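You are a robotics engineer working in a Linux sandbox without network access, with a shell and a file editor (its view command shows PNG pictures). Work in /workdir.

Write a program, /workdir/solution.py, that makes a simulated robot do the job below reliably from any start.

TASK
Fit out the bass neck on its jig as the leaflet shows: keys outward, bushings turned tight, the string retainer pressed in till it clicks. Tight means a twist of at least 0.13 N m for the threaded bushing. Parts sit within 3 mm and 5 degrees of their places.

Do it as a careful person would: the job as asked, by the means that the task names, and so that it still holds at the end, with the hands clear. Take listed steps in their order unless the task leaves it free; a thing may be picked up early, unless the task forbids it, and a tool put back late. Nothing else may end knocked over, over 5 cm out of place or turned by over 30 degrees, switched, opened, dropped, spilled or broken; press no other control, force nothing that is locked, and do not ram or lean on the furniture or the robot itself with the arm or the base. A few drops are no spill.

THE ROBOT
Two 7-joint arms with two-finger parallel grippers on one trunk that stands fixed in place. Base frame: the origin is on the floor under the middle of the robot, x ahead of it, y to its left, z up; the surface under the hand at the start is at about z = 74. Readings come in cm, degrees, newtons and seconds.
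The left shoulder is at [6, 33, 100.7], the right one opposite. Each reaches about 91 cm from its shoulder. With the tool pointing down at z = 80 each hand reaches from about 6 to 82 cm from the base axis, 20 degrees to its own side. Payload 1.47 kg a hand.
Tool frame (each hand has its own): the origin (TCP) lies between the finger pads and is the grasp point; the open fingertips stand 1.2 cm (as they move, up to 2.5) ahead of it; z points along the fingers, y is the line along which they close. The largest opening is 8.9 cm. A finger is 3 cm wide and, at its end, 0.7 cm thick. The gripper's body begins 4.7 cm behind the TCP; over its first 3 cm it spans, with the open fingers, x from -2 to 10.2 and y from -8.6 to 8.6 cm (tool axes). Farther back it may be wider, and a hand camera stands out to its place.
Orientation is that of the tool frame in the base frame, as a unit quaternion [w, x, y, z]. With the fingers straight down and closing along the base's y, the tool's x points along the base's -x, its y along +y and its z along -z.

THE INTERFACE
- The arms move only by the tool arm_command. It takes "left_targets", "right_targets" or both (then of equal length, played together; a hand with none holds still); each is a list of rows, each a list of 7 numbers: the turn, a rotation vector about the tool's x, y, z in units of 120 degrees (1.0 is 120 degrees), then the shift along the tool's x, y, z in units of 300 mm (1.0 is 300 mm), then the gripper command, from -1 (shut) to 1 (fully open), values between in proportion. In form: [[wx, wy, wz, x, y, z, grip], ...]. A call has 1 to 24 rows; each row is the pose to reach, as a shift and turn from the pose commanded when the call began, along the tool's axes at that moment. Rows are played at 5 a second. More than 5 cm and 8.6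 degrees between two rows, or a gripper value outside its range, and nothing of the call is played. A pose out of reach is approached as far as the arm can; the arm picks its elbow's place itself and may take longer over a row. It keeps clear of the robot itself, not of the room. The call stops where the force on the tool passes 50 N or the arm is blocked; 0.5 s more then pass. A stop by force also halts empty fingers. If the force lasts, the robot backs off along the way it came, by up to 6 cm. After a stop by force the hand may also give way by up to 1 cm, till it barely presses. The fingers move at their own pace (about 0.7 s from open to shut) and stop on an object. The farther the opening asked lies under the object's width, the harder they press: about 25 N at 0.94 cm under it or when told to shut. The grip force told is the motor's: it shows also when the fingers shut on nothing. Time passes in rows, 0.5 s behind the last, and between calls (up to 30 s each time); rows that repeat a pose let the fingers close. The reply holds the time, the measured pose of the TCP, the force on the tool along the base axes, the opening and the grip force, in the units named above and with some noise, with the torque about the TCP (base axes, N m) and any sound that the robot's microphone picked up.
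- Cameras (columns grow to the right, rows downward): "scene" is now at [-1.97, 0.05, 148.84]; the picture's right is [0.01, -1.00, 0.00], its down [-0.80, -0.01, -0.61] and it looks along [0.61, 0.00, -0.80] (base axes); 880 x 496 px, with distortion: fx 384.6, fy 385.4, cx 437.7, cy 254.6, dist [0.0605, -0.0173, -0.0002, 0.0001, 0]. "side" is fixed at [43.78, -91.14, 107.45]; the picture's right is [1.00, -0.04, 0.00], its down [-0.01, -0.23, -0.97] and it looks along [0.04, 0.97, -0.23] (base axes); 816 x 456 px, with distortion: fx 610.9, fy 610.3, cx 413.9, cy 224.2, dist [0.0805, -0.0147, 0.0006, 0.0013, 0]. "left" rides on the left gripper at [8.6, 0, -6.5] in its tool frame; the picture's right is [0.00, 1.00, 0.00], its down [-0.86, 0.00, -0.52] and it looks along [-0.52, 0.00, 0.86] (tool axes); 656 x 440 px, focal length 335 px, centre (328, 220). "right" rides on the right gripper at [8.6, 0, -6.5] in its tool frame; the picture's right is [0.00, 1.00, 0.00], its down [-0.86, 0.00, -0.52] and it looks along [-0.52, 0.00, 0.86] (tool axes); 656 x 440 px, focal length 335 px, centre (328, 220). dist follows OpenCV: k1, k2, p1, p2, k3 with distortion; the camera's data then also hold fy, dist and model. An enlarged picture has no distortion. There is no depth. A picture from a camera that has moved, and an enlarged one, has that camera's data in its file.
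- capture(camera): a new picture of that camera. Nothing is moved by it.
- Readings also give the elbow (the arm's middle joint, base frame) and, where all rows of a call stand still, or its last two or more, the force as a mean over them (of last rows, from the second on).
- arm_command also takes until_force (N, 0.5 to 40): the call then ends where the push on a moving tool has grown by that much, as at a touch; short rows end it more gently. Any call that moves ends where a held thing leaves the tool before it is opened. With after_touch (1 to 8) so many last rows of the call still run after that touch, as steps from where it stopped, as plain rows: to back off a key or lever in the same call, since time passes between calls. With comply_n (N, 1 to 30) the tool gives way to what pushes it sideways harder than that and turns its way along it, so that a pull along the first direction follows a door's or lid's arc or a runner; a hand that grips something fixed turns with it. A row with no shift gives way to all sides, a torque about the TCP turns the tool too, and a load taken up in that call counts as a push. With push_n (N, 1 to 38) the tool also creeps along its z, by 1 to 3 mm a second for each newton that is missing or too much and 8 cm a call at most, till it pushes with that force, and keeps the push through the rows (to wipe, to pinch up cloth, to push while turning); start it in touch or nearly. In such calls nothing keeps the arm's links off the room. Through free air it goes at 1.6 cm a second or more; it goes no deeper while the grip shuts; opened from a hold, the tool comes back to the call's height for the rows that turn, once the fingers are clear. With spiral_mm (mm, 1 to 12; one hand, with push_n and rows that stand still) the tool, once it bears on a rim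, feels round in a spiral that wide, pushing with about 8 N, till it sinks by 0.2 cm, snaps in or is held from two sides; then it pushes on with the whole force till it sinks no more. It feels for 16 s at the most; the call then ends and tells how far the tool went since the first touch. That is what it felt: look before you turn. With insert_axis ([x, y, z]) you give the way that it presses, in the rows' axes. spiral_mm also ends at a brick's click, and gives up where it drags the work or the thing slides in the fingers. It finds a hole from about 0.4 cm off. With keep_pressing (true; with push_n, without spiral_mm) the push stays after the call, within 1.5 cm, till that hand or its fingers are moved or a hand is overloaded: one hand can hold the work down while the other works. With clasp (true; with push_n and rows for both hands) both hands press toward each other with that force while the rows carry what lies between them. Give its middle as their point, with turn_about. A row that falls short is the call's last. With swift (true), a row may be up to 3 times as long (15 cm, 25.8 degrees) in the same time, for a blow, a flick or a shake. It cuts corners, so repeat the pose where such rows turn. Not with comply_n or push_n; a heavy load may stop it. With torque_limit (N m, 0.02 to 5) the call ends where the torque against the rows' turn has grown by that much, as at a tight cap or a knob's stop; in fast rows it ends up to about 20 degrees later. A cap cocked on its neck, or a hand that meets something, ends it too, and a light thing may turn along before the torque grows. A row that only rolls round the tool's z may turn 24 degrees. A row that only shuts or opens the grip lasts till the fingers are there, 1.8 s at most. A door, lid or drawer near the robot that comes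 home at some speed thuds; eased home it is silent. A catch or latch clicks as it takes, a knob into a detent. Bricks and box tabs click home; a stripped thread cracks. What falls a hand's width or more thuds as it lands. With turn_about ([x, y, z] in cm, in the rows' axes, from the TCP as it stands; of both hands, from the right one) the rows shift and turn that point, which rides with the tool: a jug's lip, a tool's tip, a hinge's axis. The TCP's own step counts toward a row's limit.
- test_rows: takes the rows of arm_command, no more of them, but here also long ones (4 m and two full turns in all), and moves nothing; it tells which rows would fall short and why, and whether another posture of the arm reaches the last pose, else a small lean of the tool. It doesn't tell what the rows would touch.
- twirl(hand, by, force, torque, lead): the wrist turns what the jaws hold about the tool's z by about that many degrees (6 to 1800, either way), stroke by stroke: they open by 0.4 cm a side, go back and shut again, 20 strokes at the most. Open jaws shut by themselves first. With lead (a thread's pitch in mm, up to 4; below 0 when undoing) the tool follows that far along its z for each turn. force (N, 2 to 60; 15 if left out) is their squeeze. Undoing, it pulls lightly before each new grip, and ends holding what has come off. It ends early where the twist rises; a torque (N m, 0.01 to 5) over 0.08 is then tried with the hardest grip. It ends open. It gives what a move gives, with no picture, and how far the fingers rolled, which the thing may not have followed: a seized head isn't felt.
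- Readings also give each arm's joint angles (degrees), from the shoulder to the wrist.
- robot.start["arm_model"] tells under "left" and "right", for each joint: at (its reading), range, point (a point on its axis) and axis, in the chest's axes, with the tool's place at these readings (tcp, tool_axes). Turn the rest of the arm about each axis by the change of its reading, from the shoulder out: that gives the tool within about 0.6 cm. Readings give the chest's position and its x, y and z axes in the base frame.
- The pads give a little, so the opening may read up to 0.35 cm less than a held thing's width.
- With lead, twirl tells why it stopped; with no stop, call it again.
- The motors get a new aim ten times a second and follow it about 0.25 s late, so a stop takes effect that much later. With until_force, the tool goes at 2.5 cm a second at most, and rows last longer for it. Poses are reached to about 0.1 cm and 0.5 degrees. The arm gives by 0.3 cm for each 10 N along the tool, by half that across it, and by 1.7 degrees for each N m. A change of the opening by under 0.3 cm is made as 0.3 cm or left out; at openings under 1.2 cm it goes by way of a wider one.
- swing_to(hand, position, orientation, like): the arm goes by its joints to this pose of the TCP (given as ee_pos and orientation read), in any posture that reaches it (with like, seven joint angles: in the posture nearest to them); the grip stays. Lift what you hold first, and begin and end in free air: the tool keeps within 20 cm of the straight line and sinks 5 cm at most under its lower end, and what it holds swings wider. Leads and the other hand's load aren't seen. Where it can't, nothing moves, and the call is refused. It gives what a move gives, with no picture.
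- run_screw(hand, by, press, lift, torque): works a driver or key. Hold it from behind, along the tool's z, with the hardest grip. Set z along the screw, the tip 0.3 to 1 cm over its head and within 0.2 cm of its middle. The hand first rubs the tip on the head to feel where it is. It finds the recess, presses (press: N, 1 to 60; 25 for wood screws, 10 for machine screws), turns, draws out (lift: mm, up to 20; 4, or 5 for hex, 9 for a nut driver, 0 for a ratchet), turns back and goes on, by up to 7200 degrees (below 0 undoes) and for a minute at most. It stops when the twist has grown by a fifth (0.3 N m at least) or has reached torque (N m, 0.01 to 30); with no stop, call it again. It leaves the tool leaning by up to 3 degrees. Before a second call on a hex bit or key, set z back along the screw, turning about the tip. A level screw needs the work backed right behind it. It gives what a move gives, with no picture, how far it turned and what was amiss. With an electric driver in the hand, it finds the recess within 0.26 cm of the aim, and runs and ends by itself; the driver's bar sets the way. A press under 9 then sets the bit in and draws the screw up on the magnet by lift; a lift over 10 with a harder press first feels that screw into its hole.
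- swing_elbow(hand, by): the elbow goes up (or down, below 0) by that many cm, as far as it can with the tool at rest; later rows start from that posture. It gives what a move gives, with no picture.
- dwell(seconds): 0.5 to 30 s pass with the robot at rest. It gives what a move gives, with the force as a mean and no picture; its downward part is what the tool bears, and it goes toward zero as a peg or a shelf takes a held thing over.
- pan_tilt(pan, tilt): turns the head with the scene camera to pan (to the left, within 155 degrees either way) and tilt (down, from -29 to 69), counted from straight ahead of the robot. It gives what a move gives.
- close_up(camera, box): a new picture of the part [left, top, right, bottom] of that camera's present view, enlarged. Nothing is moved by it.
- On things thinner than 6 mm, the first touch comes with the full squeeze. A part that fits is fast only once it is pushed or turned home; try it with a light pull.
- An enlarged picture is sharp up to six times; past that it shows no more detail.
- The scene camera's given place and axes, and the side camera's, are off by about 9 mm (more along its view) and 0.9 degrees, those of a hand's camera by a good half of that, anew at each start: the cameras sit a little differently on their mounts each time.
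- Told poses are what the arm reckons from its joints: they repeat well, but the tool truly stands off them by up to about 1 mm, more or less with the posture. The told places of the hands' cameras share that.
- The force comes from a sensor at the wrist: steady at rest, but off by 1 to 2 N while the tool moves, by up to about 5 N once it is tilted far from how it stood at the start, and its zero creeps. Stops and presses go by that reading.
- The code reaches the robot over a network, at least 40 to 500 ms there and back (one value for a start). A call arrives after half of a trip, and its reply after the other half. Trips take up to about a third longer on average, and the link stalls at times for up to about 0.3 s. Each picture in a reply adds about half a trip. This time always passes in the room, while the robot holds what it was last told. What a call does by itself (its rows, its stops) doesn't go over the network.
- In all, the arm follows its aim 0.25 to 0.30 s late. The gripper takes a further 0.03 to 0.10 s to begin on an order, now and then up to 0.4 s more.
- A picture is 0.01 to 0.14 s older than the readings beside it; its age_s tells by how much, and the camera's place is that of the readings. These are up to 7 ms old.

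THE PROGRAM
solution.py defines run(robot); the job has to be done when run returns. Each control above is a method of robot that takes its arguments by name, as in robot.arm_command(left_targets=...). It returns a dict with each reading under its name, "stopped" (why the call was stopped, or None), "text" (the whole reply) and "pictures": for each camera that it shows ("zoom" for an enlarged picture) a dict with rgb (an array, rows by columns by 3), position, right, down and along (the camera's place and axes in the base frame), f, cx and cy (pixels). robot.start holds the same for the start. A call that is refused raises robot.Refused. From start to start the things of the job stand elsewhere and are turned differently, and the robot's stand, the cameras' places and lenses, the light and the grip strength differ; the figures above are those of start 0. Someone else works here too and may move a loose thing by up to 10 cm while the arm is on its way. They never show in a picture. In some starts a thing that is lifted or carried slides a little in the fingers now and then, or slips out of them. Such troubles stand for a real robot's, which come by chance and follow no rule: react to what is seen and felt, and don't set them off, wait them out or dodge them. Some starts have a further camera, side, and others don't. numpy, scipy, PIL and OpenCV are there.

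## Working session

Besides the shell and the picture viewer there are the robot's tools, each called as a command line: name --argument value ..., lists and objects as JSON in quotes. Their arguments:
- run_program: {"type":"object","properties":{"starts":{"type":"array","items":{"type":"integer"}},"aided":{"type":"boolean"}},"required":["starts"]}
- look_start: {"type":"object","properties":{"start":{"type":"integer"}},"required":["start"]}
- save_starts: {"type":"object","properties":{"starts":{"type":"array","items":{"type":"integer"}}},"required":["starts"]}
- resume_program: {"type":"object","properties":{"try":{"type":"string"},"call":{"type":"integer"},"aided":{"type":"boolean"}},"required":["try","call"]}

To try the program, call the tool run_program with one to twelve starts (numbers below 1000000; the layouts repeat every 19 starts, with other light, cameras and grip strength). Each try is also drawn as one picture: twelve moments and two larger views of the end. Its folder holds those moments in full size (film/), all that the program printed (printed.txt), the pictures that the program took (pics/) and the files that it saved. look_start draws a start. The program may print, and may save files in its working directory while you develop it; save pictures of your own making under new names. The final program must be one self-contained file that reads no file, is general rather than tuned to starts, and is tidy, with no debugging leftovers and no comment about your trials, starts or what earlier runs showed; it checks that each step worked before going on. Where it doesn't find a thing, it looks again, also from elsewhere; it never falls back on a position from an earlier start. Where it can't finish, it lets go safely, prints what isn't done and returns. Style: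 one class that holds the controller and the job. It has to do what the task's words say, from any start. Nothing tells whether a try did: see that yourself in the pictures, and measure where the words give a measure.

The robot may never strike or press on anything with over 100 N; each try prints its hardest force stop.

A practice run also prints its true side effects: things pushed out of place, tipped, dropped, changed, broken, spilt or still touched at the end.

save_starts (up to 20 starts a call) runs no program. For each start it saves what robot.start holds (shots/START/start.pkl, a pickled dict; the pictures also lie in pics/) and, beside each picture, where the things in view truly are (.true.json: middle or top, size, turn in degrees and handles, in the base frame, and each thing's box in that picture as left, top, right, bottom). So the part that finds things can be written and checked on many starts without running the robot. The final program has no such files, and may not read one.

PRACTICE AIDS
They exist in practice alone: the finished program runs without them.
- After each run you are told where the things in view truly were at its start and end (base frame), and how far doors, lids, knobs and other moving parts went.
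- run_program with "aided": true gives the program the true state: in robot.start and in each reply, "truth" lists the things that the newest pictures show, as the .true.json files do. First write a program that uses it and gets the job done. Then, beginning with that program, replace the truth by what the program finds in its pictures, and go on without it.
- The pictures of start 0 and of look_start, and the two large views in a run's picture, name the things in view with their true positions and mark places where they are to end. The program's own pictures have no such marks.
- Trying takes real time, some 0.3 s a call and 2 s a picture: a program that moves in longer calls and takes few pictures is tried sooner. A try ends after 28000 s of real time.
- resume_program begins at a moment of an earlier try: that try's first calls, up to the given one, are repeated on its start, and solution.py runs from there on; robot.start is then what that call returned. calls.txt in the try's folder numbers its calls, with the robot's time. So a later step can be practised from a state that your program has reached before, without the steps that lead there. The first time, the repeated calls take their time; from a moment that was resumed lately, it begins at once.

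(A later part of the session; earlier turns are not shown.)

```bash
cd /workdir; sed -n 1358,1540p solution.py
```

```text
    # --------------------------------------------------------------------------- the job

    def fit_head(self, post):
        """Put a machine head into a pocket, its key pointing away from the jig's middle line."""
        jig = self.fitted["jig"]
        goal = jig.pose @ head_seat(*post)
        head = self.nearest("head", goal @ pose(y=-3))
        self.clear_away("head", [goal], head)
        self.fetch(head, [goal])
        self.carry("left", moved(goal, z=1.4))
        self.insert("left", goal, PLATE_TOP - POCKET_FLOOR, 0.3, base=jig)
        self.release("left").pose = goal
        return head

    def check_seated(self, *names):
        """Look at fitted things from two sides. One that is out of its seat counts as loose again."""
        things = [self.fitted[name] for name in names]
        point = np.mean([thing.pose[:3, 3] for thing in things], axis=0) + [0, 0, 1]
        span = LOOSE[things[0].kind].span + 6
        views = [self.look_at("left", point, yaw, 16, span) for yaw in (90, 200)]
        for name, thing in zip(names, things):
            fit = refine(views, thing.kind, thing.pose, (0.3, 0.3, 0.3, 5, 5, 5), 0.3, self.screens(thing))
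            if fit.support < 0.4 or norm(fit.pose[:3, 3] - thing.pose[:3, 3]) > 0.35 or tilt_of(fit.pose) > 5:
                self.fitted.pop(name).fixed = False
        if not all(name in self.fitted for name in names):
            raise RuntimeError(f"a {things[0].kind} is out of its seat")

    def fit_neck(self):
        """Lower the neck over the posts, with its heel in the cradle."""
        seat = pose(z=NECK_SEAT)
        goals = [self.jig["left"] @ seat]
        neck = self.nearest("neck", goals[0])
        self.inspect("left", neck)
        if off_table("neck", neck.pose) or tilt_of(neck.pose) > 2:
            self.move_into_the_open(neck, goals)
        elif not self.choose_grasp(HANDS, neck, ["fit", "move"]):
            self.drag_nearer(neck, goals)
        self.check_seated(*(f"head {number}" for number in range(1, 5)))
        hand, _ = self.fetch(neck, goals)
        goal = self.jig[hand] @ seat
        self.sight_held(hand)
        if abs(wrap(yaw_of(neck.pose) - yaw_of(goal))) > 25:
            pivot = apply(goal, [NECK_BALANCE, -5, 6.5])
            for frame in (neck.pose, goal):
                self.held[hand].origin = []
                self.carry(hand, moved(frame, *pivot - apply(frame, [NECK_BALANCE, 0, 0])))
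        self.carry(hand, moved(goal, z=6.5))
        self.insert(hand, goal, 4.2, 0.35)
        self.release(hand).pose = goals[0]
        self.rise(hand)
        if self.press(apply(neck.pose, [0, 0, HEADSTOCK_TOP]), 10) > 0.15:
            raise RuntimeError("the neck is not down on the machine heads")
        return neck

    def start_bushing(self, number):
        """Slide a bushing down a post, as far as its thread."""
        head = self.fitted[f"head {number}"]
        seat = head.pose @ pose(z=BODY_TOP + HEADSTOCK_TOP - BARREL)
        bushing = self.nearest("bushing", seat)
        _, goal = self.fetch(bushing, [seat @ pose(yaw=turn) for turn in range(0, 360, 60)])
        rim = POST_TOP - BODY_TOP - HEADSTOCK_TOP + BARREL
        self.carry("left", moved(goal, z=rim + 0.9))
        goal = self.insert("left", goal, rim, 1.0, 6, head, parallax=0.12)
        self.release("left").pose = at_height(goal, bushing.pose[2, 3])
        return bushing

    def tighten_bushing(self, number):
        """Turn a bushing till it is down on the headstock and a fresh twist no longer moves it."""
        bushing = self.fitted[f"bushing {number}"]
        seat = at_height(bushing.pose, TABLE + NECK_SEAT + HEADSTOCK_TOP - BARREL)

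        def on_flats(near_yaw):
            yaw = near_yaw + wrap(yaw_of(bushing.pose) + 30 - near_yaw, 60)
            return downward(*seat[:2, 3], max(seat[2, 3], bushing.pose[2, 3]) + 1.03 + tip_ahead(1.7), yaw)

        if norm(self.aim["left"][:3, 3] - on_flats(180)[:3, 3]) > 1:
            self.opening["left"] = 2.7
            self.travel("left", moved(on_flats(180), z=3))
        stalled = False
        for _ in range(12):
            self.move("left", on_flats(yaw_of(self.aim["left"])), until_force=5)
            stop = self.call("twirl", hand="left", by=1800, force=15, torque=TWIST, lead=0.9)["stopped"]
            self.aim["left"], self.opening["left"] = self.tool("left"), self.width("left")
            starts = [pose(*moved(seat, z=z)[:3, 3], yaw_of(self.aim["left"]) + turn)
                      for z in (0, 0.4) for turn in (10, 30, 50)]
            fit = best_fit([self.look("left", seat[:3, 3], 6)], "bushing", starts, (0.05, 0.05, 0.5, 0, 0, 10), 0.3,
                           self.screens(bushing))
            if fit.support < 0.5 or stop and fit.pose[2, 3] > seat[2, 3] + 0.2:
                break
            turned = wrap(yaw_of(fit.pose) - yaw_of(bushing.pose), 60)
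            bushing.pose = moved(fit.pose, *(seat - fit.pose)[:2, 3])
            if stalled and "twist" in str(stop) and abs(turned) < 1.5:
                return bushing
            stalled = "twist" in str(stop)
        raise RuntimeError("the bushing did not turn down tight")

    def fit_nut(self):
        """Put the nut into its slot, press it down and centre it."""
        neck = self.fitted["neck"]
        nut = self.nearest("nut", neck.pose)
        _, goal = self.fetch(nut, [neck.pose @ pose(NUT_SLOT, 0, SLOT_FLOOR, turn) for turn in (0, 180)])
        self.carry("left", moved(goal, z=1.6))
        seat = self.insert("left", goal, FRETBOARD_TOP - SLOT_FLOOR, 0.35, base=neck)
        self.release("left").pose = seat
        if abs(self.press(apply(seat, [0, 0, 1.2]), 10)) > 0.25:
            raise RuntimeError("the nut is not down in its slot")
        self.centre_nut(nut, goal)
        return nut

    def centre_nut(self, nut, goal):
        """Look at the nut from above, and slide it along its slot while it is off the middle."""
        self.grip("left", 1.8)
        for _ in range(3):
            view = self.look("left", goal[:3, 3], 8)
            seat = self.sight_seat(view, self.fitted["neck"], goal)
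            starts = [seat @ pose(y=y) for y in (0, -0.25, 0.25, -0.5, 0.5)]
            fit = best_fit([view], "nut", starts, (0.3, 0.3, 0, 0, 0, 1), 0.15, self.screens(nut))
            off = between(seat, fit.pose)[1]
            if fit.support < 0.6 or abs(off) < 0.13:
                return
            yaw = 180 + wrap(yaw_of(seat) + 90, 180)
            self.move("left", downward(*apply(fit.pose, [0, 0, 0.8 + tip_ahead(0.6)]), yaw), until_force=5)
            self.grip("left", 0)
            self.move("left", moved(self.aim["left"], *-off * seat[:2, 1]))
            self.grip("left", 1.8)
            self.move("left", moved(self.aim["left"], z=3.5))

    def fit_retainer(self):
        """Start the retainer's pin in the small hole and press it till it clicks."""
        neck = self.fitted["neck"]
        retainer = self.nearest("retainer", neck.pose)
        seat = neck.pose @ pose(RETAINER_HOLE, 0, HEADSTOCK_TOP + 0.7)
        _, goal = self.fetch(retainer, [seat @ pose(yaw=turn) for turn in ROUND])
        self.carry("left", moved(goal, z=1.7))
        self.clicked = False
        goal = self.insert("left", goal, 0.9, 0.45, 10, neck)
        self.release("left", 0.6).pose = goal
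        for force in (30, 36, 40):
            height = self.press(apply(goal, [0, 0, 0.4]), force)
            if self.clicked and abs(height) < 0.3:
                return retainer
        raise RuntimeError("the retainer did not click")

    def steps(self):
        """The job's steps by name, in the leaflet's order. Each returns the thing that it has dealt with."""
        steps = {"jig": self.find_jig}
        for number, post in enumerate(POSTS, 1):
            steps[f"head {number}"] = partial(self.fit_head, post)
        steps["neck"] = self.fit_neck
        for number in range(1, 5):
            steps[f"bushing {number}"] = partial(self.start_bushing, number)
            steps[f"tightening {number}"] = partial(self.tighten_bushing, number)
        return {**steps, "nut": self.fit_nut, "retainer": self.fit_retainer}

    def work(self):
        """Do the first step that is not done; after trouble, let go, look round afresh and try again."""
        steps, troubles = self.steps(), Counter()
        while (left := [name for name in steps if name not in self.fitted]) and troubles[left[0]] < TRIES:
            try:
                self.fitted[left[0]] = steps[left[0]]()
                self.fitted[left[0]].fixed = True
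            except FAULTS as trouble:
                print(f"{left[0]}: {trouble}")
                troubles[left[0]] += 1
                self.surveyed = False
                with suppress(*FAULTS):
                    self.let_go()
        for hand in HANDS:
            with suppress(RuntimeError):
                self.park(hand)
        print("Not done: " + ", ".join(left) if left else "The neck is fitted out.")


def run(robot):
    NeckFitter(robot).work()
```

run_program --starts '[51,52,53,54,55,56,57,58,59,60,61,62]'

```text
start 51: the program ran to its end; ended at 1260 s after 367 calls; force stops 0; side effects: none; picture: runs/037_start51/film.png
truly, at the start (base frame, cm): machine head middle [52.5, 47.1, 76.4], turned -61.0 degrees; machine head middle [47.5, 21.4, 76.4], turned -115.0 degrees; machine head middle [54.1, 3.8, 76.4], turned -88.0 degrees; machine head middle [72.5, -4.0, 76.4], turned 175.0 degrees; bass neck middle [74.3, 26.0, 75.0], turned -93.0 degrees; bone nut middle [60.2, 38.2, 74.6], turned 61.0 degrees; threaded bushing middle [43.8, -19.2, 74.8], turned 93.0 degrees; threaded bushing middle [54.1, -15.5, 74.8], turned 158.0 degrees; threaded bushing middle [47.5, 13.0, 74.8], turned 14.0 degrees; threaded bushing middle [64.8, -19.6, 74.8], turned -168.0 degrees; string retainer middle [55.0, -22.7, 74.8], turned -106.0 degrees; power plug middle [63.7, -34.1, 74.5], turned 90.0 degrees; bushing board middle [48.3, -12.5, 74.9], turned -90.0 degrees; power lead middle [52.5, -36.2, 74.2]; power plug middle [63.7, -38.3, 74.5], turned 90.0 degrees; patch plug middle [64.5, -42.7, 74.6], turned 90.0 degrees
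truly, at the end (base frame, cm): machine head middle [56.7, 28.6, 77.6], turned -91.0 degrees; machine head middle [65.9, 28.5, 77.6], turned 89.0 degrees; machine head middle [56.7, 23.5, 77.6], turned -91.0 degrees; machine head middle [65.9, 23.5, 77.6], turned 89.0 degrees; bass neck middle [61.2, 7.8, 77.6], turned -90.0 degrees; bone nut middle [61.3, 18.8, 78.7], turned 90.0 degrees; threaded bushing middle [58.8, 23.5, 78.0], turned 125.0 degrees; threaded bushing middle [63.8, 23.5, 78.0], turned -175.0 degrees; threaded bushing middle [63.8, 28.5, 78.0], turned 5.0 degrees; threaded bushing middle [58.8, 28.5, 78.0], turned -116.0 degrees; string retainer middle [61.3, 21.1, 78.1], turned 107.0 degrees; patch lead middle [52.3, -44.7, 74.3]; burnt valve middle [50.8, 64.0, 79.2], turned -90.0 degrees; power lead middle [52.5, -53.4, 74.2]; power lead middle [52.5, -36.2, 74.2]; valve holder middle [50.8, 64.0, 74.9], turned -90.0 degrees
retainer: the retainer has moved
The neck is fitted out.

start 52: the program ran to its end; ended at 1378 s after 416 calls; force stops 0; side effects: none; picture: runs/037_start52/film.png
truly, at the start (base frame, cm): machine head middle [58.3, 37.5, 76.4], turned 147.0 degrees; machine head middle [49.9, -6.2, 76.4], turned -158.0 degrees; machine head middle [48.6, 24.3, 76.4], turned -74.0 degrees; machine head middle [67.4, 32.1, 76.4], turned 143.0 degrees; bass neck middle [76.1, -2.7, 75.0], turned -83.0 degrees; bone nut middle [53.0, -26.0, 74.6], turned 177.0 degrees; threaded bushing middle [57.9, -34.5, 74.8], turned 21.0 degrees; threaded bushing middle [43.7, -17.0, 74.8], turned 20.0 degrees; threaded bushing middle [54.6, 5.5, 74.8], turned 169.0 degrees; threaded bushing middle [41.5, -25.3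, 74.8], turned -155.0 degrees; string retainer middle [52.8, 9.3, 74.8], turned -13.0 degrees; bushing board middle [48.3, -22.5, 74.9], turned -90.0 degrees; burnt valve middle [50.8, 54.0, 79.2], turned -90.0 degrees
truly, at the end (base frame, cm): machine head middle [56.7, 18.6, 77.6], turned -91.0 degrees; machine head middle [56.7, 13.5, 77.6], turned -91.0 degrees; machine head middle [65.9, 13.5, 77.6], turned 89.0 degrees; machine head middle [65.9, 18.5, 77.6], turned 89.0 degrees; bass neck middle [61.3, -2.2, 77.6], turned -90.0 degrees; bone nut middle [61.3, 8.9, 78.7], turned -90.0 degrees; threaded bushing middle [58.8, 13.5, 78.0], turned 64.0 degrees; threaded bushing middle [63.8, 13.5, 78.0], turned 4.0 degrees; threaded bushing middle [63.8, 18.5, 78.0], turned 124.0 degrees; threaded bushing middle [58.8, 18.5, 78.0], turned -116.0 degrees; string retainer middle [61.3, 11.1, 78.1], turned 16.0 degrees; burnt valve middle [50.8, 54.0, 79.2], turned -90.0 degrees; valve holder middle [50.8, 54.0, 74.9], turned -90.0 degrees; power lead middle [52.5, -46.2, 74.2]; patch lead middle [52.3, -54.7, 74.3]; power lead middle [52.5, -63.4, 74.2]
head 2: the head has moved
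retainer: the retainer is not properly in the fingers
The neck is fitted out.

start 53: the program ran to its end; ended at 1489 s after 394 calls; force stops 0; side effects: none; picture: runs/037_start53/film.png
truly, at the start (base frame, cm): machine head middle [40.4, 22.5, 76.4], turned 82.0 degrees; machine head middle [37.2, 14.2, 76.4], turned 147.0 degrees; machine head middle [35.7, -1.3, 76.4], turned 108.0 degrees; machine head middle [38.8, 32.7, 76.4], turned 14.0 degrees; bass neck middle [66.1, 2.1, 75.0], turned 103.0 degrees; bone nut middle [43.3, 0.3, 74.6], turned -54.0 degrees; threaded bushing middle [43.7, -23.2, 74.8], turned -125.0 degrees; threaded bushing middle [43.4, -36.6, 74.8], turned 177.0 degrees; threaded bushing middle [40.4, -9.1, 74.8], turned 45.0 degrees; threaded bushing middle [44.3, -13.5, 74.8], turned 132.0 degrees; string retainer middle [45.8, -9.5, 74.8], turned 156.0 degrees; bushing board middle [38.3, -27.5, 74.9], turned -90.0 degrees; power plug middle [53.7, -49.1, 74.5], turned 90.0 degrees; power lead middle [42.5, -51.2, 74.2]; power plug middle [53.7, -53.3, 74.5], turned 90.0 degrees; patch plug middle [54.5, -57.7, 74.6], turned 90.0 degrees
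truly, at the end (base frame, cm): machine head middle [55.9, 13.5, 77.6], turned 89.0 degrees; machine head middle [55.9, 8.5, 77.6], turned 89.0 degrees; machine head middle [46.7, 13.6, 77.6], turned -91.0 degrees; machine head middle [46.7, 8.5, 77.6], turned -90.0 degrees; bass neck middle [51.2, -7.2, 77.6], turned -90.0 degrees; bone nut middle [51.4, 3.9, 78.7], turned -90.0 degrees; threaded bushing middle [48.8, 13.5, 78.0], turned -116.0 degrees; threaded bushing middle [48.8, 8.5, 78.0], turned -115.0 degrees; threaded bushing middle [53.8, 13.5, 78.0], turned 65.0 degrees; threaded bushing middle [53.8, 8.5, 78.0], turned 125.0 degrees; string retainer middle [51.3, 6.1, 78.1], turned 178.0 degrees; burnt valve middle [40.8, 49.0, 79.2], turned -90.0 degrees; valve holder middle [40.8, 49.0, 74.9], turned -90.0 degrees; power lead middle [42.5, -51.2, 74.2]; patch lead middle [42.3, -59.7, 74.3]; bushing board middle [38.3, -27.5, 74.9], turned -90.0 degrees
head 3: the head has moved
retainer: the retainer is not where it was seen
The neck is fitted out.

start 54: the program ran to its end; ended at 1269 s after 358 calls; force stops 0; side effects: none; picture: runs/037_start54/film.png
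truly, at the start (base frame, cm): machine head middle [48.4, 30.3, 76.4], turned -43.0 degrees; machine head middle [47.3, 7.4, 76.4], turned -15.0 degrees; machine head middle [41.2, -4.8, 76.4], turned -12.0 degrees; machine head middle [39.7, 3.1, 76.4], turned 70.0 degrees; bass neck middle [71.3, -3.0, 75.0], turned -94.0 degrees; bone nut middle [62.4, -33.9, 74.6], turned 73.0 degrees; threaded bushing middle [43.3, -12.5, 74.8], turned 116.0 degrees; threaded bushing middle [47.6, -13.1, 74.8], turned 105.0 degrees; threaded bushing middle [48.5, -0.1, 74.8], turned 19.0 degrees; threaded bushing middle [52.1, -40.3, 74.8], turned -109.0 degrees; string retainer middle [49.8, -34.6, 74.8], turned 56.0 degrees; bushing board middle [43.3, -27.5, 74.9], turned -90.0 degrees; burnt valve middle [45.8, 49.0, 79.2], turned -90.0 degrees; valve holder middle [45.8, 49.0, 74.9], turned -90.0 degrees; scrap tray middle [60.3, 45.5, 75.5], turned -90.0 degrees; power lead middle [47.5, -51.2, 74.2]
truly, at the end (base frame, cm): machine head middle [51.7, 13.6, 77.6], turned -91.0 degrees; machine head middle [60.9, 13.5, 77.6], turned 89.0 degrees; machine head middle [51.7, 8.6, 77.6], turned -90.0 degrees; machine head middle [60.9, 8.5, 77.6], turned 89.0 degrees; bass neck middle [56.2, -7.2, 77.6], turned -90.0 degrees; bone nut middle [56.3, 3.8, 78.7], turned 90.0 degrees; threaded bushing middle [53.8, 13.5, 78.0], turned 127.0 degrees; threaded bushing middle [58.8, 8.5, 78.0], turned 127.0 degrees; threaded bushing middle [58.8, 13.5, 78.0], turned 6.0 degrees; threaded bushing middle [53.8, 8.6, 78.0], turned -113.0 degrees; string retainer middle [56.3, 6.1, 78.1], turned -177.0 degrees; burnt valve middle [45.8, 49.0, 79.2], turned -90.0 degrees; valve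 holder middle [45.8, 49.0, 74.9], turned -90.0 degrees; power lead middle [47.5, -51.2, 74.2]; bushing board middle [43.3, -27.5, 74.9], turned -90.0 degrees; patch lead middle [47.3, -59.7, 74.3]
The neck is fitted out.

start 55: the program ran to its end; ended at 1355 s after 433 calls; force stops 0; side effects: none; picture: runs/037_start55/film.png
truly, at the start (base frame, cm): machine head middle [38.0, 17.6, 76.4], turned -2.0 degrees; machine head middle [38.0, 33.4, 76.4], turned 74.0 degrees; machine head middle [51.6, 28.1, 76.4], turned 69.0 degrees; machine head middle [36.6, -2.9, 76.4], turned 59.0 degrees; bass neck middle [62.7, 11.3, 75.0], turned -87.0 degrees; bone nut middle [42.0, 11.5, 74.6], turned 15.0 degrees; threaded bushing middle [59.5, -16.8, 74.8], turned 60.0 degrees; threaded bushing middle [45.3, -25.3, 74.8], turned 136.0 degrees; threaded bushing middle [61.7, -28.0, 74.8], turned 135.0 degrees; threaded bushing middle [44.6, 3.4, 74.8], turned -99.0 degrees; string retainer middle [32.1, -26.4, 74.8], turned 47.0 degrees; bushing board middle [38.3, -22.5, 74.9], turned -90.0 degrees; power lead middle [42.5, -46.2, 74.2]; power plug middle [53.7, -44.1, 74.5], turned 90.0 degrees; power plug middle [53.7, -48.3, 74.5], turned 90.0 degrees; burnt valve middle [40.8, 54.0, 79.2], turned -90.0 degrees
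truly, at the end (base frame, cm): machine head middle [55.9, 13.5, 77.6], turned 89.0 degrees; machine head middle [46.7, 18.5, 77.6], turned -90.0 degrees; machine head middle [55.9, 18.5, 77.6], turned 89.0 degrees; machine head middle [46.7, 13.5, 77.6], turned -90.0 degrees; bass neck middle [51.2, -2.2, 77.6], turned -90.0 degrees; bone nut middle [51.4, 8.8, 78.7], turned 90.0 degrees; threaded bushing middle [53.8, 13.5, 78.0], turned 124.0 degrees; threaded bushing middle [48.8, 18.5, 78.0], turned 124.0 degrees; threaded bushing middle [48.8, 13.5, 78.0], turned -176.0 degrees; threaded bushing middle [53.8, 18.5, 78.0], turned -116.0 degrees; string retainer middle [51.3, 11.1, 78.1], turned -180.0 degrees; burnt valve middle [40.8, 54.0, 79.2], turned -90.0 degrees; power lead middle [42.5, -46.2, 74.2]; valve holder middle [40.8, 54.0, 74.9], turned -90.0 degrees; patch lead middle [42.3, -54.7, 74.3]; power lead middle [42.5, -63.4, 74.2]
The neck is fitted out.

start 56: the program ran to its end; ended at 1249 s after 352 calls; force stops 0; side effects: none; picture: runs/037_start56/film.png
truly, at the start (base frame, cm): machine head middle [32.8, 11.3, 76.4], turned 156.0 degrees; machine head middle [36.5, 29.5, 76.4], turned -155.0 degrees; machine head middle [39.0, 13.3, 76.4], turned -177.0 degrees; machine head middle [38.1, 2.5, 76.4], turned -26.0 degrees; bass neck middle [66.6, -3.0, 75.0], turned -85.0 degrees; bone nut middle [44.2, -8.5, 74.6], turned -18.0 degrees; threaded bushing middle [33.6, -23.9, 74.8], turned 33.0 degrees; threaded bushing middle [47.0, -29.8, 74.8], turned 72.0 degrees; threaded bushing middle [36.1, -7.3, 74.8], turned -69.0 degrees; threaded bushing middle [44.5, -20.8, 74.8], turned 55.0 degrees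; string retainer middle [48.8, -34.9, 74.8], turned -120.0 degrees; power plug middle [53.7, -44.1, 74.5], turned 90.0 degrees; bushing board middle [38.3, -22.5, 74.9], turned -90.0 degrees; power plug middle [53.7, -48.3, 74.5], turned 90.0 degrees; power lead middle [42.5, -46.2, 74.2]; patch plug middle [54.5, -52.7, 74.6], turned 90.0 degrees
truly, at the end (base frame, cm): machine head middle [46.7, 13.5, 77.6], turned -90.0 degrees; machine head middle [46.7, 18.6, 77.6], turned -91.0 degrees; machine head middle [55.9, 18.5, 77.6], turned 89.0 degrees; machine head middle [55.9, 13.5, 77.6], turned 90.0 degrees; bass neck middle [51.2, -2.2, 77.6], turned -90.0 degrees; bone nut middle [51.3, 8.8, 78.7], turned 90.0 degrees; threaded bushing middle [48.8, 18.5, 78.0], turned 63.0 degrees; threaded bushing middle [48.8, 13.5, 78.0], turned 124.0 degrees; threaded bushing middle [53.8, 18.5, 78.0], turned -57.0 degrees; threaded bushing middle [53.8, 13.5, 78.0], turned 65.0 degrees; string retainer middle [51.3, 11.1, 78.1], turned 135.0 degrees; burnt valve middle [40.8, 54.0, 79.2], turned -90.0 degrees; power lead middle [42.5, -46.2, 74.2]; valve holder middle [40.8, 54.0, 74.9], turned -90.0 degrees; patch lead middle [42.3, -54.7, 74.3]; power lead middle [42.5, -63.4, 74.2]
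The neck is fitted out.

start 57: the program ran to its end; ended at 1203 s after 332 calls; force stops 0; side effects: none; picture: runs/037_start57/film.png
truly, at the start (base frame, cm): machine head middle [61.9, 34.4, 76.4], turned -137.0 degrees; machine head middle [63.5, 19.8, 76.4], turned -17.0 degrees; machine head middle [44.7, 5.8, 76.4], turned 143.0 degrees; machine head middle [39.4, 27.0, 76.4], turned -82.0 degrees; bass neck middle [69.1, -11.1, 75.0], turned -92.0 degrees; bone nut middle [46.7, 12.8, 74.6], turned -101.0 degrees; threaded bushing middle [37.8, -20.2, 74.8], turned 78.0 degrees; threaded bushing middle [48.6, -16.7, 74.8], turned -25.0 degrees; threaded bushing middle [47.4, -6.8, 74.8], turned 141.0 degrees; threaded bushing middle [38.5, -2.5, 74.8], turned -157.0 degrees; string retainer middle [50.7, -32.2, 74.8], turned -6.0 degrees; bushing board middle [43.3, -22.5, 74.9], turned -90.0 degrees; power lead middle [47.5, -46.2, 74.2]; power plug middle [58.7, -44.1, 74.5], turned 90.0 degrees; power plug middle [58.7, -48.3, 74.5], turned 90.0 degrees; patch lead middle [47.3, -54.7, 74.3]
truly, at the end (base frame, cm): machine head middle [51.7, 13.6, 77.6], turned -91.0 degrees; machine head middle [60.9, 18.5, 77.6], turned 89.0 degrees; machine head middle [60.9, 13.5, 77.6], turned 89.0 degrees; machine head middle [51.7, 18.5, 77.6], turned -90.0 degrees; bass neck middle [56.2, -2.2, 77.6], turned -90.0 degrees; bone nut middle [56.2, 8.8, 78.7], turned -90.0 degrees; threaded bushing middle [53.8, 13.5, 78.0], turned 64.0 degrees; threaded bushing middle [53.8, 18.5, 78.0], turned 5.0 degrees; threaded bushing middle [58.8, 18.5, 78.0], turned 123.0 degrees; threaded bushing middle [58.8, 13.5, 78.0], turned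 -177.0 degrees; string retainer middle [56.3, 11.1, 78.1], turned 180.0 degrees; burnt valve middle [45.8, 54.0, 79.2], turned -90.0 degrees; valve holder middle [45.8, 54.0, 74.9], turned -90.0 degrees; power lead middle [47.5, -46.2, 74.2]; patch lead middle [47.3, -54.7, 74.3]; power lead middle [47.5, -63.4, 74.2]
The neck is fitted out.

start 58: the program ran to its end; ended at 1392 s after 389 calls; force stops 0; side effects: none; picture: runs/037_start58/film.png
truly, at the start (base frame, cm): machine head middle [54.5, 28.4, 76.4], turned 121.0 degrees; machine head middle [46.9, 13.3, 76.4], turned 82.0 degrees; machine head middle [53.3, 1.8, 76.4], turned -98.0 degrees; machine head middle [44.2, 2.0, 76.4], turned 81.0 degrees; bass neck middle [78.3, -3.8, 75.0], turned -98.0 degrees; bone nut middle [68.6, -13.7, 74.6], turned -3.0 degrees; threaded bushing middle [54.5, -28.1, 74.8], turned -57.0 degrees; threaded bushing middle [67.6, -28.6, 74.8], turned 3.0 degrees; threaded bushing middle [45.0, -10.9, 74.8], turned -85.0 degrees; threaded bushing middle [54.8, -13.6, 74.8], turned -106.0 degrees; string retainer middle [41.5, -31.0, 74.8], turned -127.0 degrees; bushing board middle [48.3, -27.5, 74.9], turned -90.0 degrees; power lead middle [52.5, -51.2, 74.2]
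truly, at the end (base frame, cm): machine head middle [56.7, 8.6, 77.6], turned -91.0 degrees; machine head middle [65.9, 13.5, 77.6], turned 89.0 degrees; machine head middle [56.7, 13.6, 77.6], turned -91.0 degrees; machine head middle [65.9, 8.5, 77.6], turned 90.0 degrees; bass neck middle [61.2, -7.2, 77.6], turned -90.0 degrees; bone nut middle [61.3, 3.8, 78.7], turned 90.0 degrees; threaded bushing middle [58.8, 8.5, 78.0], turned -56.0 degrees; threaded bushing middle [58.8, 13.5, 78.0], turned 64.0 degrees; threaded bushing middle [63.8, 8.5, 78.0], turned -54.0 degrees; threaded bushing middle [63.8, 13.5, 78.0], turned -115.0 degrees; string retainer middle [61.3, 6.1, 78.1], turned -179.0 degrees; burnt valve middle [50.8, 49.0, 79.2], turned -90.0 degrees; valve holder middle [50.8, 49.0, 74.9], turned -90.0 degrees; power lead middle [52.5, -51.2, 74.2]; bushing board middle [48.3, -27.5, 74.9], turned -90.0 degrees; patch lead middle [52.3, -59.7, 74.3]
bushing 3: the bushing has moved
The neck is fitted out.

start 59: the program ran to its end; ended at 1249 s after 333 calls; force stops 0; side effects: none; picture: runs/037_start59/film.png
truly, at the start (base frame, cm): machine head middle [38.9, 27.5, 76.4], turned 72.0 degrees; machine head middle [38.8, 17.0, 76.4], turned -132.0 degrees; machine head middle [40.3, 37.7, 76.4], turned 179.0 degrees; machine head middle [43.9, 3.1, 76.4], turned -79.0 degrees; bass neck middle [67.3, 5.9, 75.0], turned 100.0 degrees; bone nut middle [32.2, 16.1, 74.6], turned -3.0 degrees; threaded bushing middle [32.9, -0.8, 74.8], turned 110.0 degrees; threaded bushing middle [42.8, -3.5, 75.7], turned -110.0 degrees; threaded bushing middle [36.6, -17.6, 74.8], turned -109.0 degrees; threaded bushing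 middle [32.0, 10.2, 74.8], turned 80.0 degrees; string retainer middle [37.2, 4.9, 74.8], turned 154.0 degrees; bushing board middle [41.6, -11.3, 74.9], turned -91.0 degrees; power lead middle [42.5, -36.2, 74.2]; power plug middle [53.7, -34.1, 74.5], turned 90.0 degrees
truly, at the end (base frame, cm): machine head middle [55.9, 28.5, 77.6], turned 89.0 degrees; machine head middle [46.7, 28.5, 77.6], turned -91.0 degrees; machine head middle [55.9, 23.5, 77.6], turned 89.0 degrees; machine head middle [46.7, 23.5, 77.6], turned -91.0 degrees; bass neck middle [51.2, 7.7, 77.6], turned -90.0 degrees; bone nut middle [51.2, 18.8, 78.7], turned 90.0 degrees; threaded bushing middle [48.8, 28.5, 78.0], turned 125.0 degrees; threaded bushing middle [53.8, 23.5, 78.0], turned -115.0 degrees; threaded bushing middle [48.8, 23.5, 78.0], turned -116.0 degrees; threaded bushing middle [53.8, 28.5, 78.0], turned 66.0 degrees; string retainer middle [51.3, 21.1, 78.1], turned -175.0 degrees; patch lead middle [42.3, -44.8, 74.3]; power lead middle [42.5, -53.4, 74.2]; power lead middle [42.5, -36.2, 74.2]; burnt valve middle [40.8, 64.0, 79.2], turned -90.0 degrees; valve holder middle [40.8, 64.0, 74.9], turned -90.0 degrees
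The neck is fitted out.

start 60: the program ran to its end; ended at 1425 s after 387 calls; force stops 0; side effects: none; picture: runs/037_start60/film.png
truly, at the start (base frame, cm): machine head middle [55.3, 0.5, 76.4], turned -168.0 degrees; machine head middle [51.8, 12.9, 76.4], turned -158.0 degrees; machine head middle [55.1, 27.9, 76.4], turned -173.0 degrees; machine head middle [47.6, -11.4, 76.4], turned 22.0 degrees; bass neck middle [74.4, -9.9, 75.0], turned -86.0 degrees; bone nut middle [46.9, 19.2, 74.6], turned -6.0 degrees; threaded bushing middle [61.7, -38.9, 74.8], turned 164.0 degrees; threaded bushing middle [53.4, -11.0, 74.8], turned 10.0 degrees; threaded bushing middle [45.9, 6.9, 74.8], turned -126.0 degrees; threaded bushing middle [53.8, -25.0, 74.8], turned 168.0 degrees; string retainer middle [42.8, -24.7, 74.8], turned -176.0 degrees; bushing board middle [48.3, -27.5, 74.9], turned -90.0 degrees; power lead middle [52.5, -51.2, 74.2]; power plug middle [63.7, -49.1, 74.5], turned 90.0 degrees; burnt valve middle [50.8, 49.0, 79.2], turned -90.0 degrees; power plug middle [63.7, -53.3, 74.5], turned 90.0 degrees
truly, at the end (base frame, cm): machine head middle [65.9, 8.5, 77.6], turned 89.0 degrees; machine head middle [65.9, 13.5, 77.6], turned 89.0 degrees; machine head middle [56.7, 13.6, 77.6], turned -91.0 degrees; machine head middle [56.7, 8.6, 77.6], turned -91.0 degrees; bass neck middle [61.3, -7.3, 77.6], turned -90.0 degrees; bone nut middle [61.4, 3.8, 78.7], turned -90.0 degrees; threaded bushing middle [58.8, 8.5, 78.0], turned -177.0 degrees; threaded bushing middle [63.8, 8.5, 78.0], turned 3.0 degrees; threaded bushing middle [63.8, 13.5, 78.0], turned -117.0 degrees; threaded bushing middle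 [58.8, 13.5, 78.0], turned -177.0 degrees; string retainer middle [61.3, 6.1, 78.1], turned 18.0 degrees; burnt valve middle [50.8, 49.0, 79.2], turned -90.0 degrees; valve holder middle [50.8, 49.0, 74.9], turned -90.0 degrees; power lead middle [52.5, -51.2, 74.2]; bushing board middle [48.3, -27.5, 74.9], turned -90.0 degrees; patch lead middle [52.3, -59.7, 74.3]
retainer: the retainer is not properly in the fingers
The neck is fitted out.

start 61: the program ran to its end; ended at 1382 s after 390 calls; force stops 0; side effects: none; picture: runs/037_start61/film.png
truly, at the start (base frame, cm): machine head middle [45.0, 18.5, 76.4], turned 161.0 degrees; machine head middle [59.6, 24.8, 76.4], turned -148.0 degrees; machine head middle [52.4, -2.2, 76.4], turned -95.0 degrees; machine head middle [43.2, -16.5, 76.4], turned -178.0 degrees; bass neck middle [77.1, -2.1, 75.0], turned -96.0 degrees; bone nut middle [67.8, -1.3, 74.6], turned -17.0 degrees; threaded bushing middle [51.8, -10.0, 74.8], turned 148.0 degrees; threaded bushing middle [43.4, -37.1, 74.8], turned 152.0 degrees; threaded bushing middle [45.6, -2.1, 74.8], turned 36.0 degrees; threaded bushing middle [66.4, -11.1, 74.8], turned 128.0 degrees; string retainer middle [46.0, -7.7, 74.8], turned -157.0 degrees; bushing board middle [48.3, -27.5, 74.9], turned -90.0 degrees; burnt valve middle [50.8, 49.0, 79.2], turned -90.0 degrees; valve holder middle [50.8, 49.0, 74.9], turned -90.0 degrees; scrap tray middle [65.3, 45.5, 75.5], turned -90.0 degrees
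truly, at the end (base frame, cm): machine head middle [65.9, 8.5, 77.6], turned 89.0 degrees; machine head middle [65.9, 13.5, 77.6], turned 89.0 degrees; machine head middle [56.7, 13.6, 77.6], turned -91.0 degrees; machine head middle [56.7, 8.6, 77.6], turned -91.0 degrees; bass neck middle [61.2, -7.2, 77.6], turned -90.0 degrees; bone nut middle [61.3, 3.9, 78.7], turned -90.0 degrees; threaded bushing middle [58.8, 13.5, 78.0], turned 125.0 degrees; threaded bushing middle [58.8, 8.5, 78.0], turned -173.0 degrees; threaded bushing middle [63.8, 13.5, 78.0], turned 6.0 degrees; threaded bushing middle [63.8, 8.5, 78.0], turned 126.0 degrees; string retainer middle [61.3, 6.1, 78.1], turned -164.0 degrees; burnt valve middle [50.8, 49.0, 79.2], turned -90.0 degrees; valve holder middle [50.8, 49.0, 74.9], turned -90.0 degrees; power lead middle [52.5, -51.2, 74.2]; bushing board middle [48.3, -27.5, 74.9], turned -90.0 degrees; patch lead middle [52.3, -59.7, 74.3]
bushing 4: the bushing has moved
The neck is fitted out.

start 62: the program ran to its end; ended at 1303 s after 374 calls; force stops 0; side effects: none; picture: runs/037_start62/film.png
truly, at the start (base frame, cm): machine head middle [50.3, -6.4, 76.4], turned 18.0 degrees; machine head middle [41.4, 14.9, 76.4], turned 116.0 degrees; machine head middle [63.1, -4.6, 76.4], turned 156.0 degrees; machine head middle [48.7, 7.2, 76.4], turned -71.0 degrees; bass neck middle [74.6, 8.3, 75.0], turned 96.0 degrees; bone nut middle [40.2, 5.5, 74.6], turned -152.0 degrees; threaded bushing middle [38.3, -6.4, 74.8], turned -3.0 degrees; threaded bushing middle [63.7, -24.2, 74.8], turned -96.0 degrees; threaded bushing middle [38.1, -31.6, 74.8], turned 101.0 degrees; threaded bushing middle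 [58.2, -33.3, 74.8], turned 30.0 degrees; string retainer middle [36.9, -17.7, 74.8], turned 126.0 degrees; power plug middle [58.7, -44.1, 74.5], turned 90.0 degrees; power plug middle [58.7, -48.3, 74.5], turned 90.0 degrees; power lead middle [47.5, -46.2, 74.2]; patch plug middle [59.4, -52.7, 74.6], turned 90.0 degrees; bushing board middle [43.3, -22.5, 74.9], turned -90.0 degrees
truly, at the end (base frame, cm): machine head middle [51.7, 13.5, 77.6], turned -91.0 degrees; machine head middle [60.9, 18.4, 77.6], turned 89.0 degrees; machine head middle [60.9, 13.5, 77.6], turned 89.0 degrees; machine head middle [51.7, 18.5, 77.6], turned -91.0 degrees; bass neck middle [56.2, -2.2, 77.6], turned -90.0 degrees; bone nut middle [56.4, 8.8, 78.7], turned -90.0 degrees; threaded bushing middle [58.8, 18.5, 78.0], turned 4.0 degrees; threaded bushing middle [58.8, 13.5, 78.0], turned -56.0 degrees; threaded bushing middle [53.8, 13.5, 78.0], turned 124.0 degrees; threaded bushing middle [53.8, 18.5, 78.0], turned 63.0 degrees; string retainer middle [56.3, 11.1, 78.1], turned 179.0 degrees; burnt valve middle [45.8, 54.0, 79.2], turned -90.0 degrees; valve holder middle [45.8, 54.0, 74.9], turned -90.0 degrees; power lead middle [47.5, -46.2, 74.2]; patch lead middle [47.3, -54.8, 74.3]; power lead middle [47.5, -63.4, 74.2]
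The neck is fitted out.
```

View /workdir/runs/037_start60/film.png

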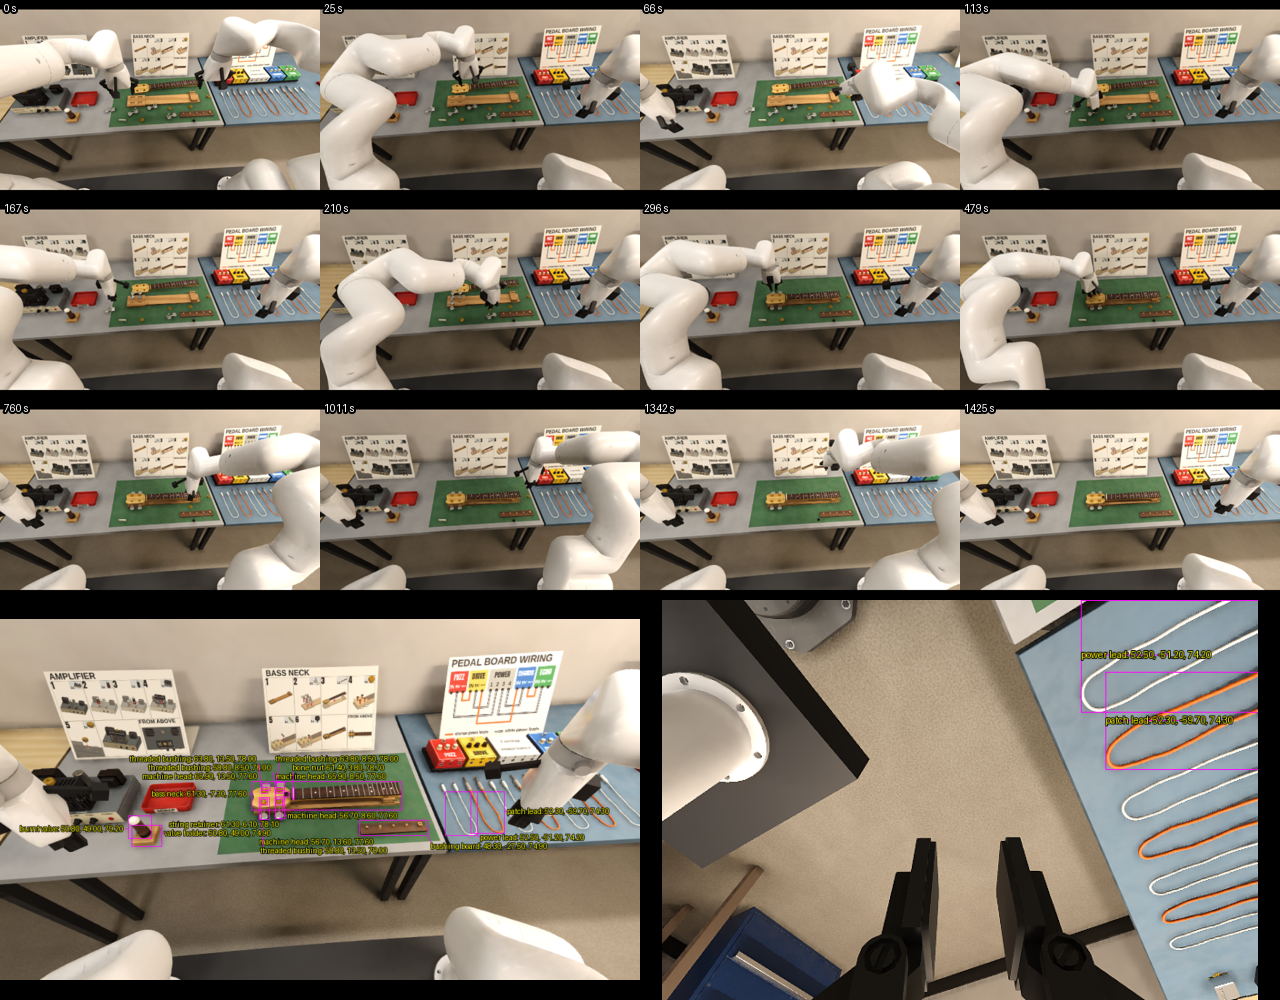

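```bash
cd /workdir; ls runs/037_start60 runs/037_start60/film | head -40; grep -n -i "twirl" runs/037_start60/calls.txt | head -30; tail -5 runs/037_start60/calls.txt
```

```text
runs/037_start60:
calls.txt
film
film.png
pics
printed.txt
solution.py

runs/037_start60/film:
00_0s.png
01_25s.png
02_66s.png
03_113s.png
04_167s.png
05_210s.png
06_296s.png
07_479s.png
08_760s.png
09_1011s.png
10_1342s.png
11_1425s.png
158:158 399.2 s twirl
161:161 479.1 s twirl
164:164 492.4 s twirl
167:167 506.2 s twirl
170:170 521.2 s twirl
189:189 617.4 s twirl
192:192 678.8 s twirl
195:195 704.6 s twirl
198:198 718.5 s twirl
201:201 732.1 s twirl
204:204 745.5 s twirl
240:240 879.2 s twirl
243:243 958.9 s twirl
246:246 972.7 s twirl
249:249 986.6 s twirl
252:252 1000.0 s twirl
288:288 1130.9 s twirl
291:291 1209.3 s twirl
294:294 1222.6 s twirl
297:297 1236.1 s twirl
300:300 1249.6 s twirl
383 1413.4 s arm_command
384 1419.1 s arm_command
385 1420.4 s arm_command
386 1421.8 s arm_command
387 1425.0 s swing_to
```

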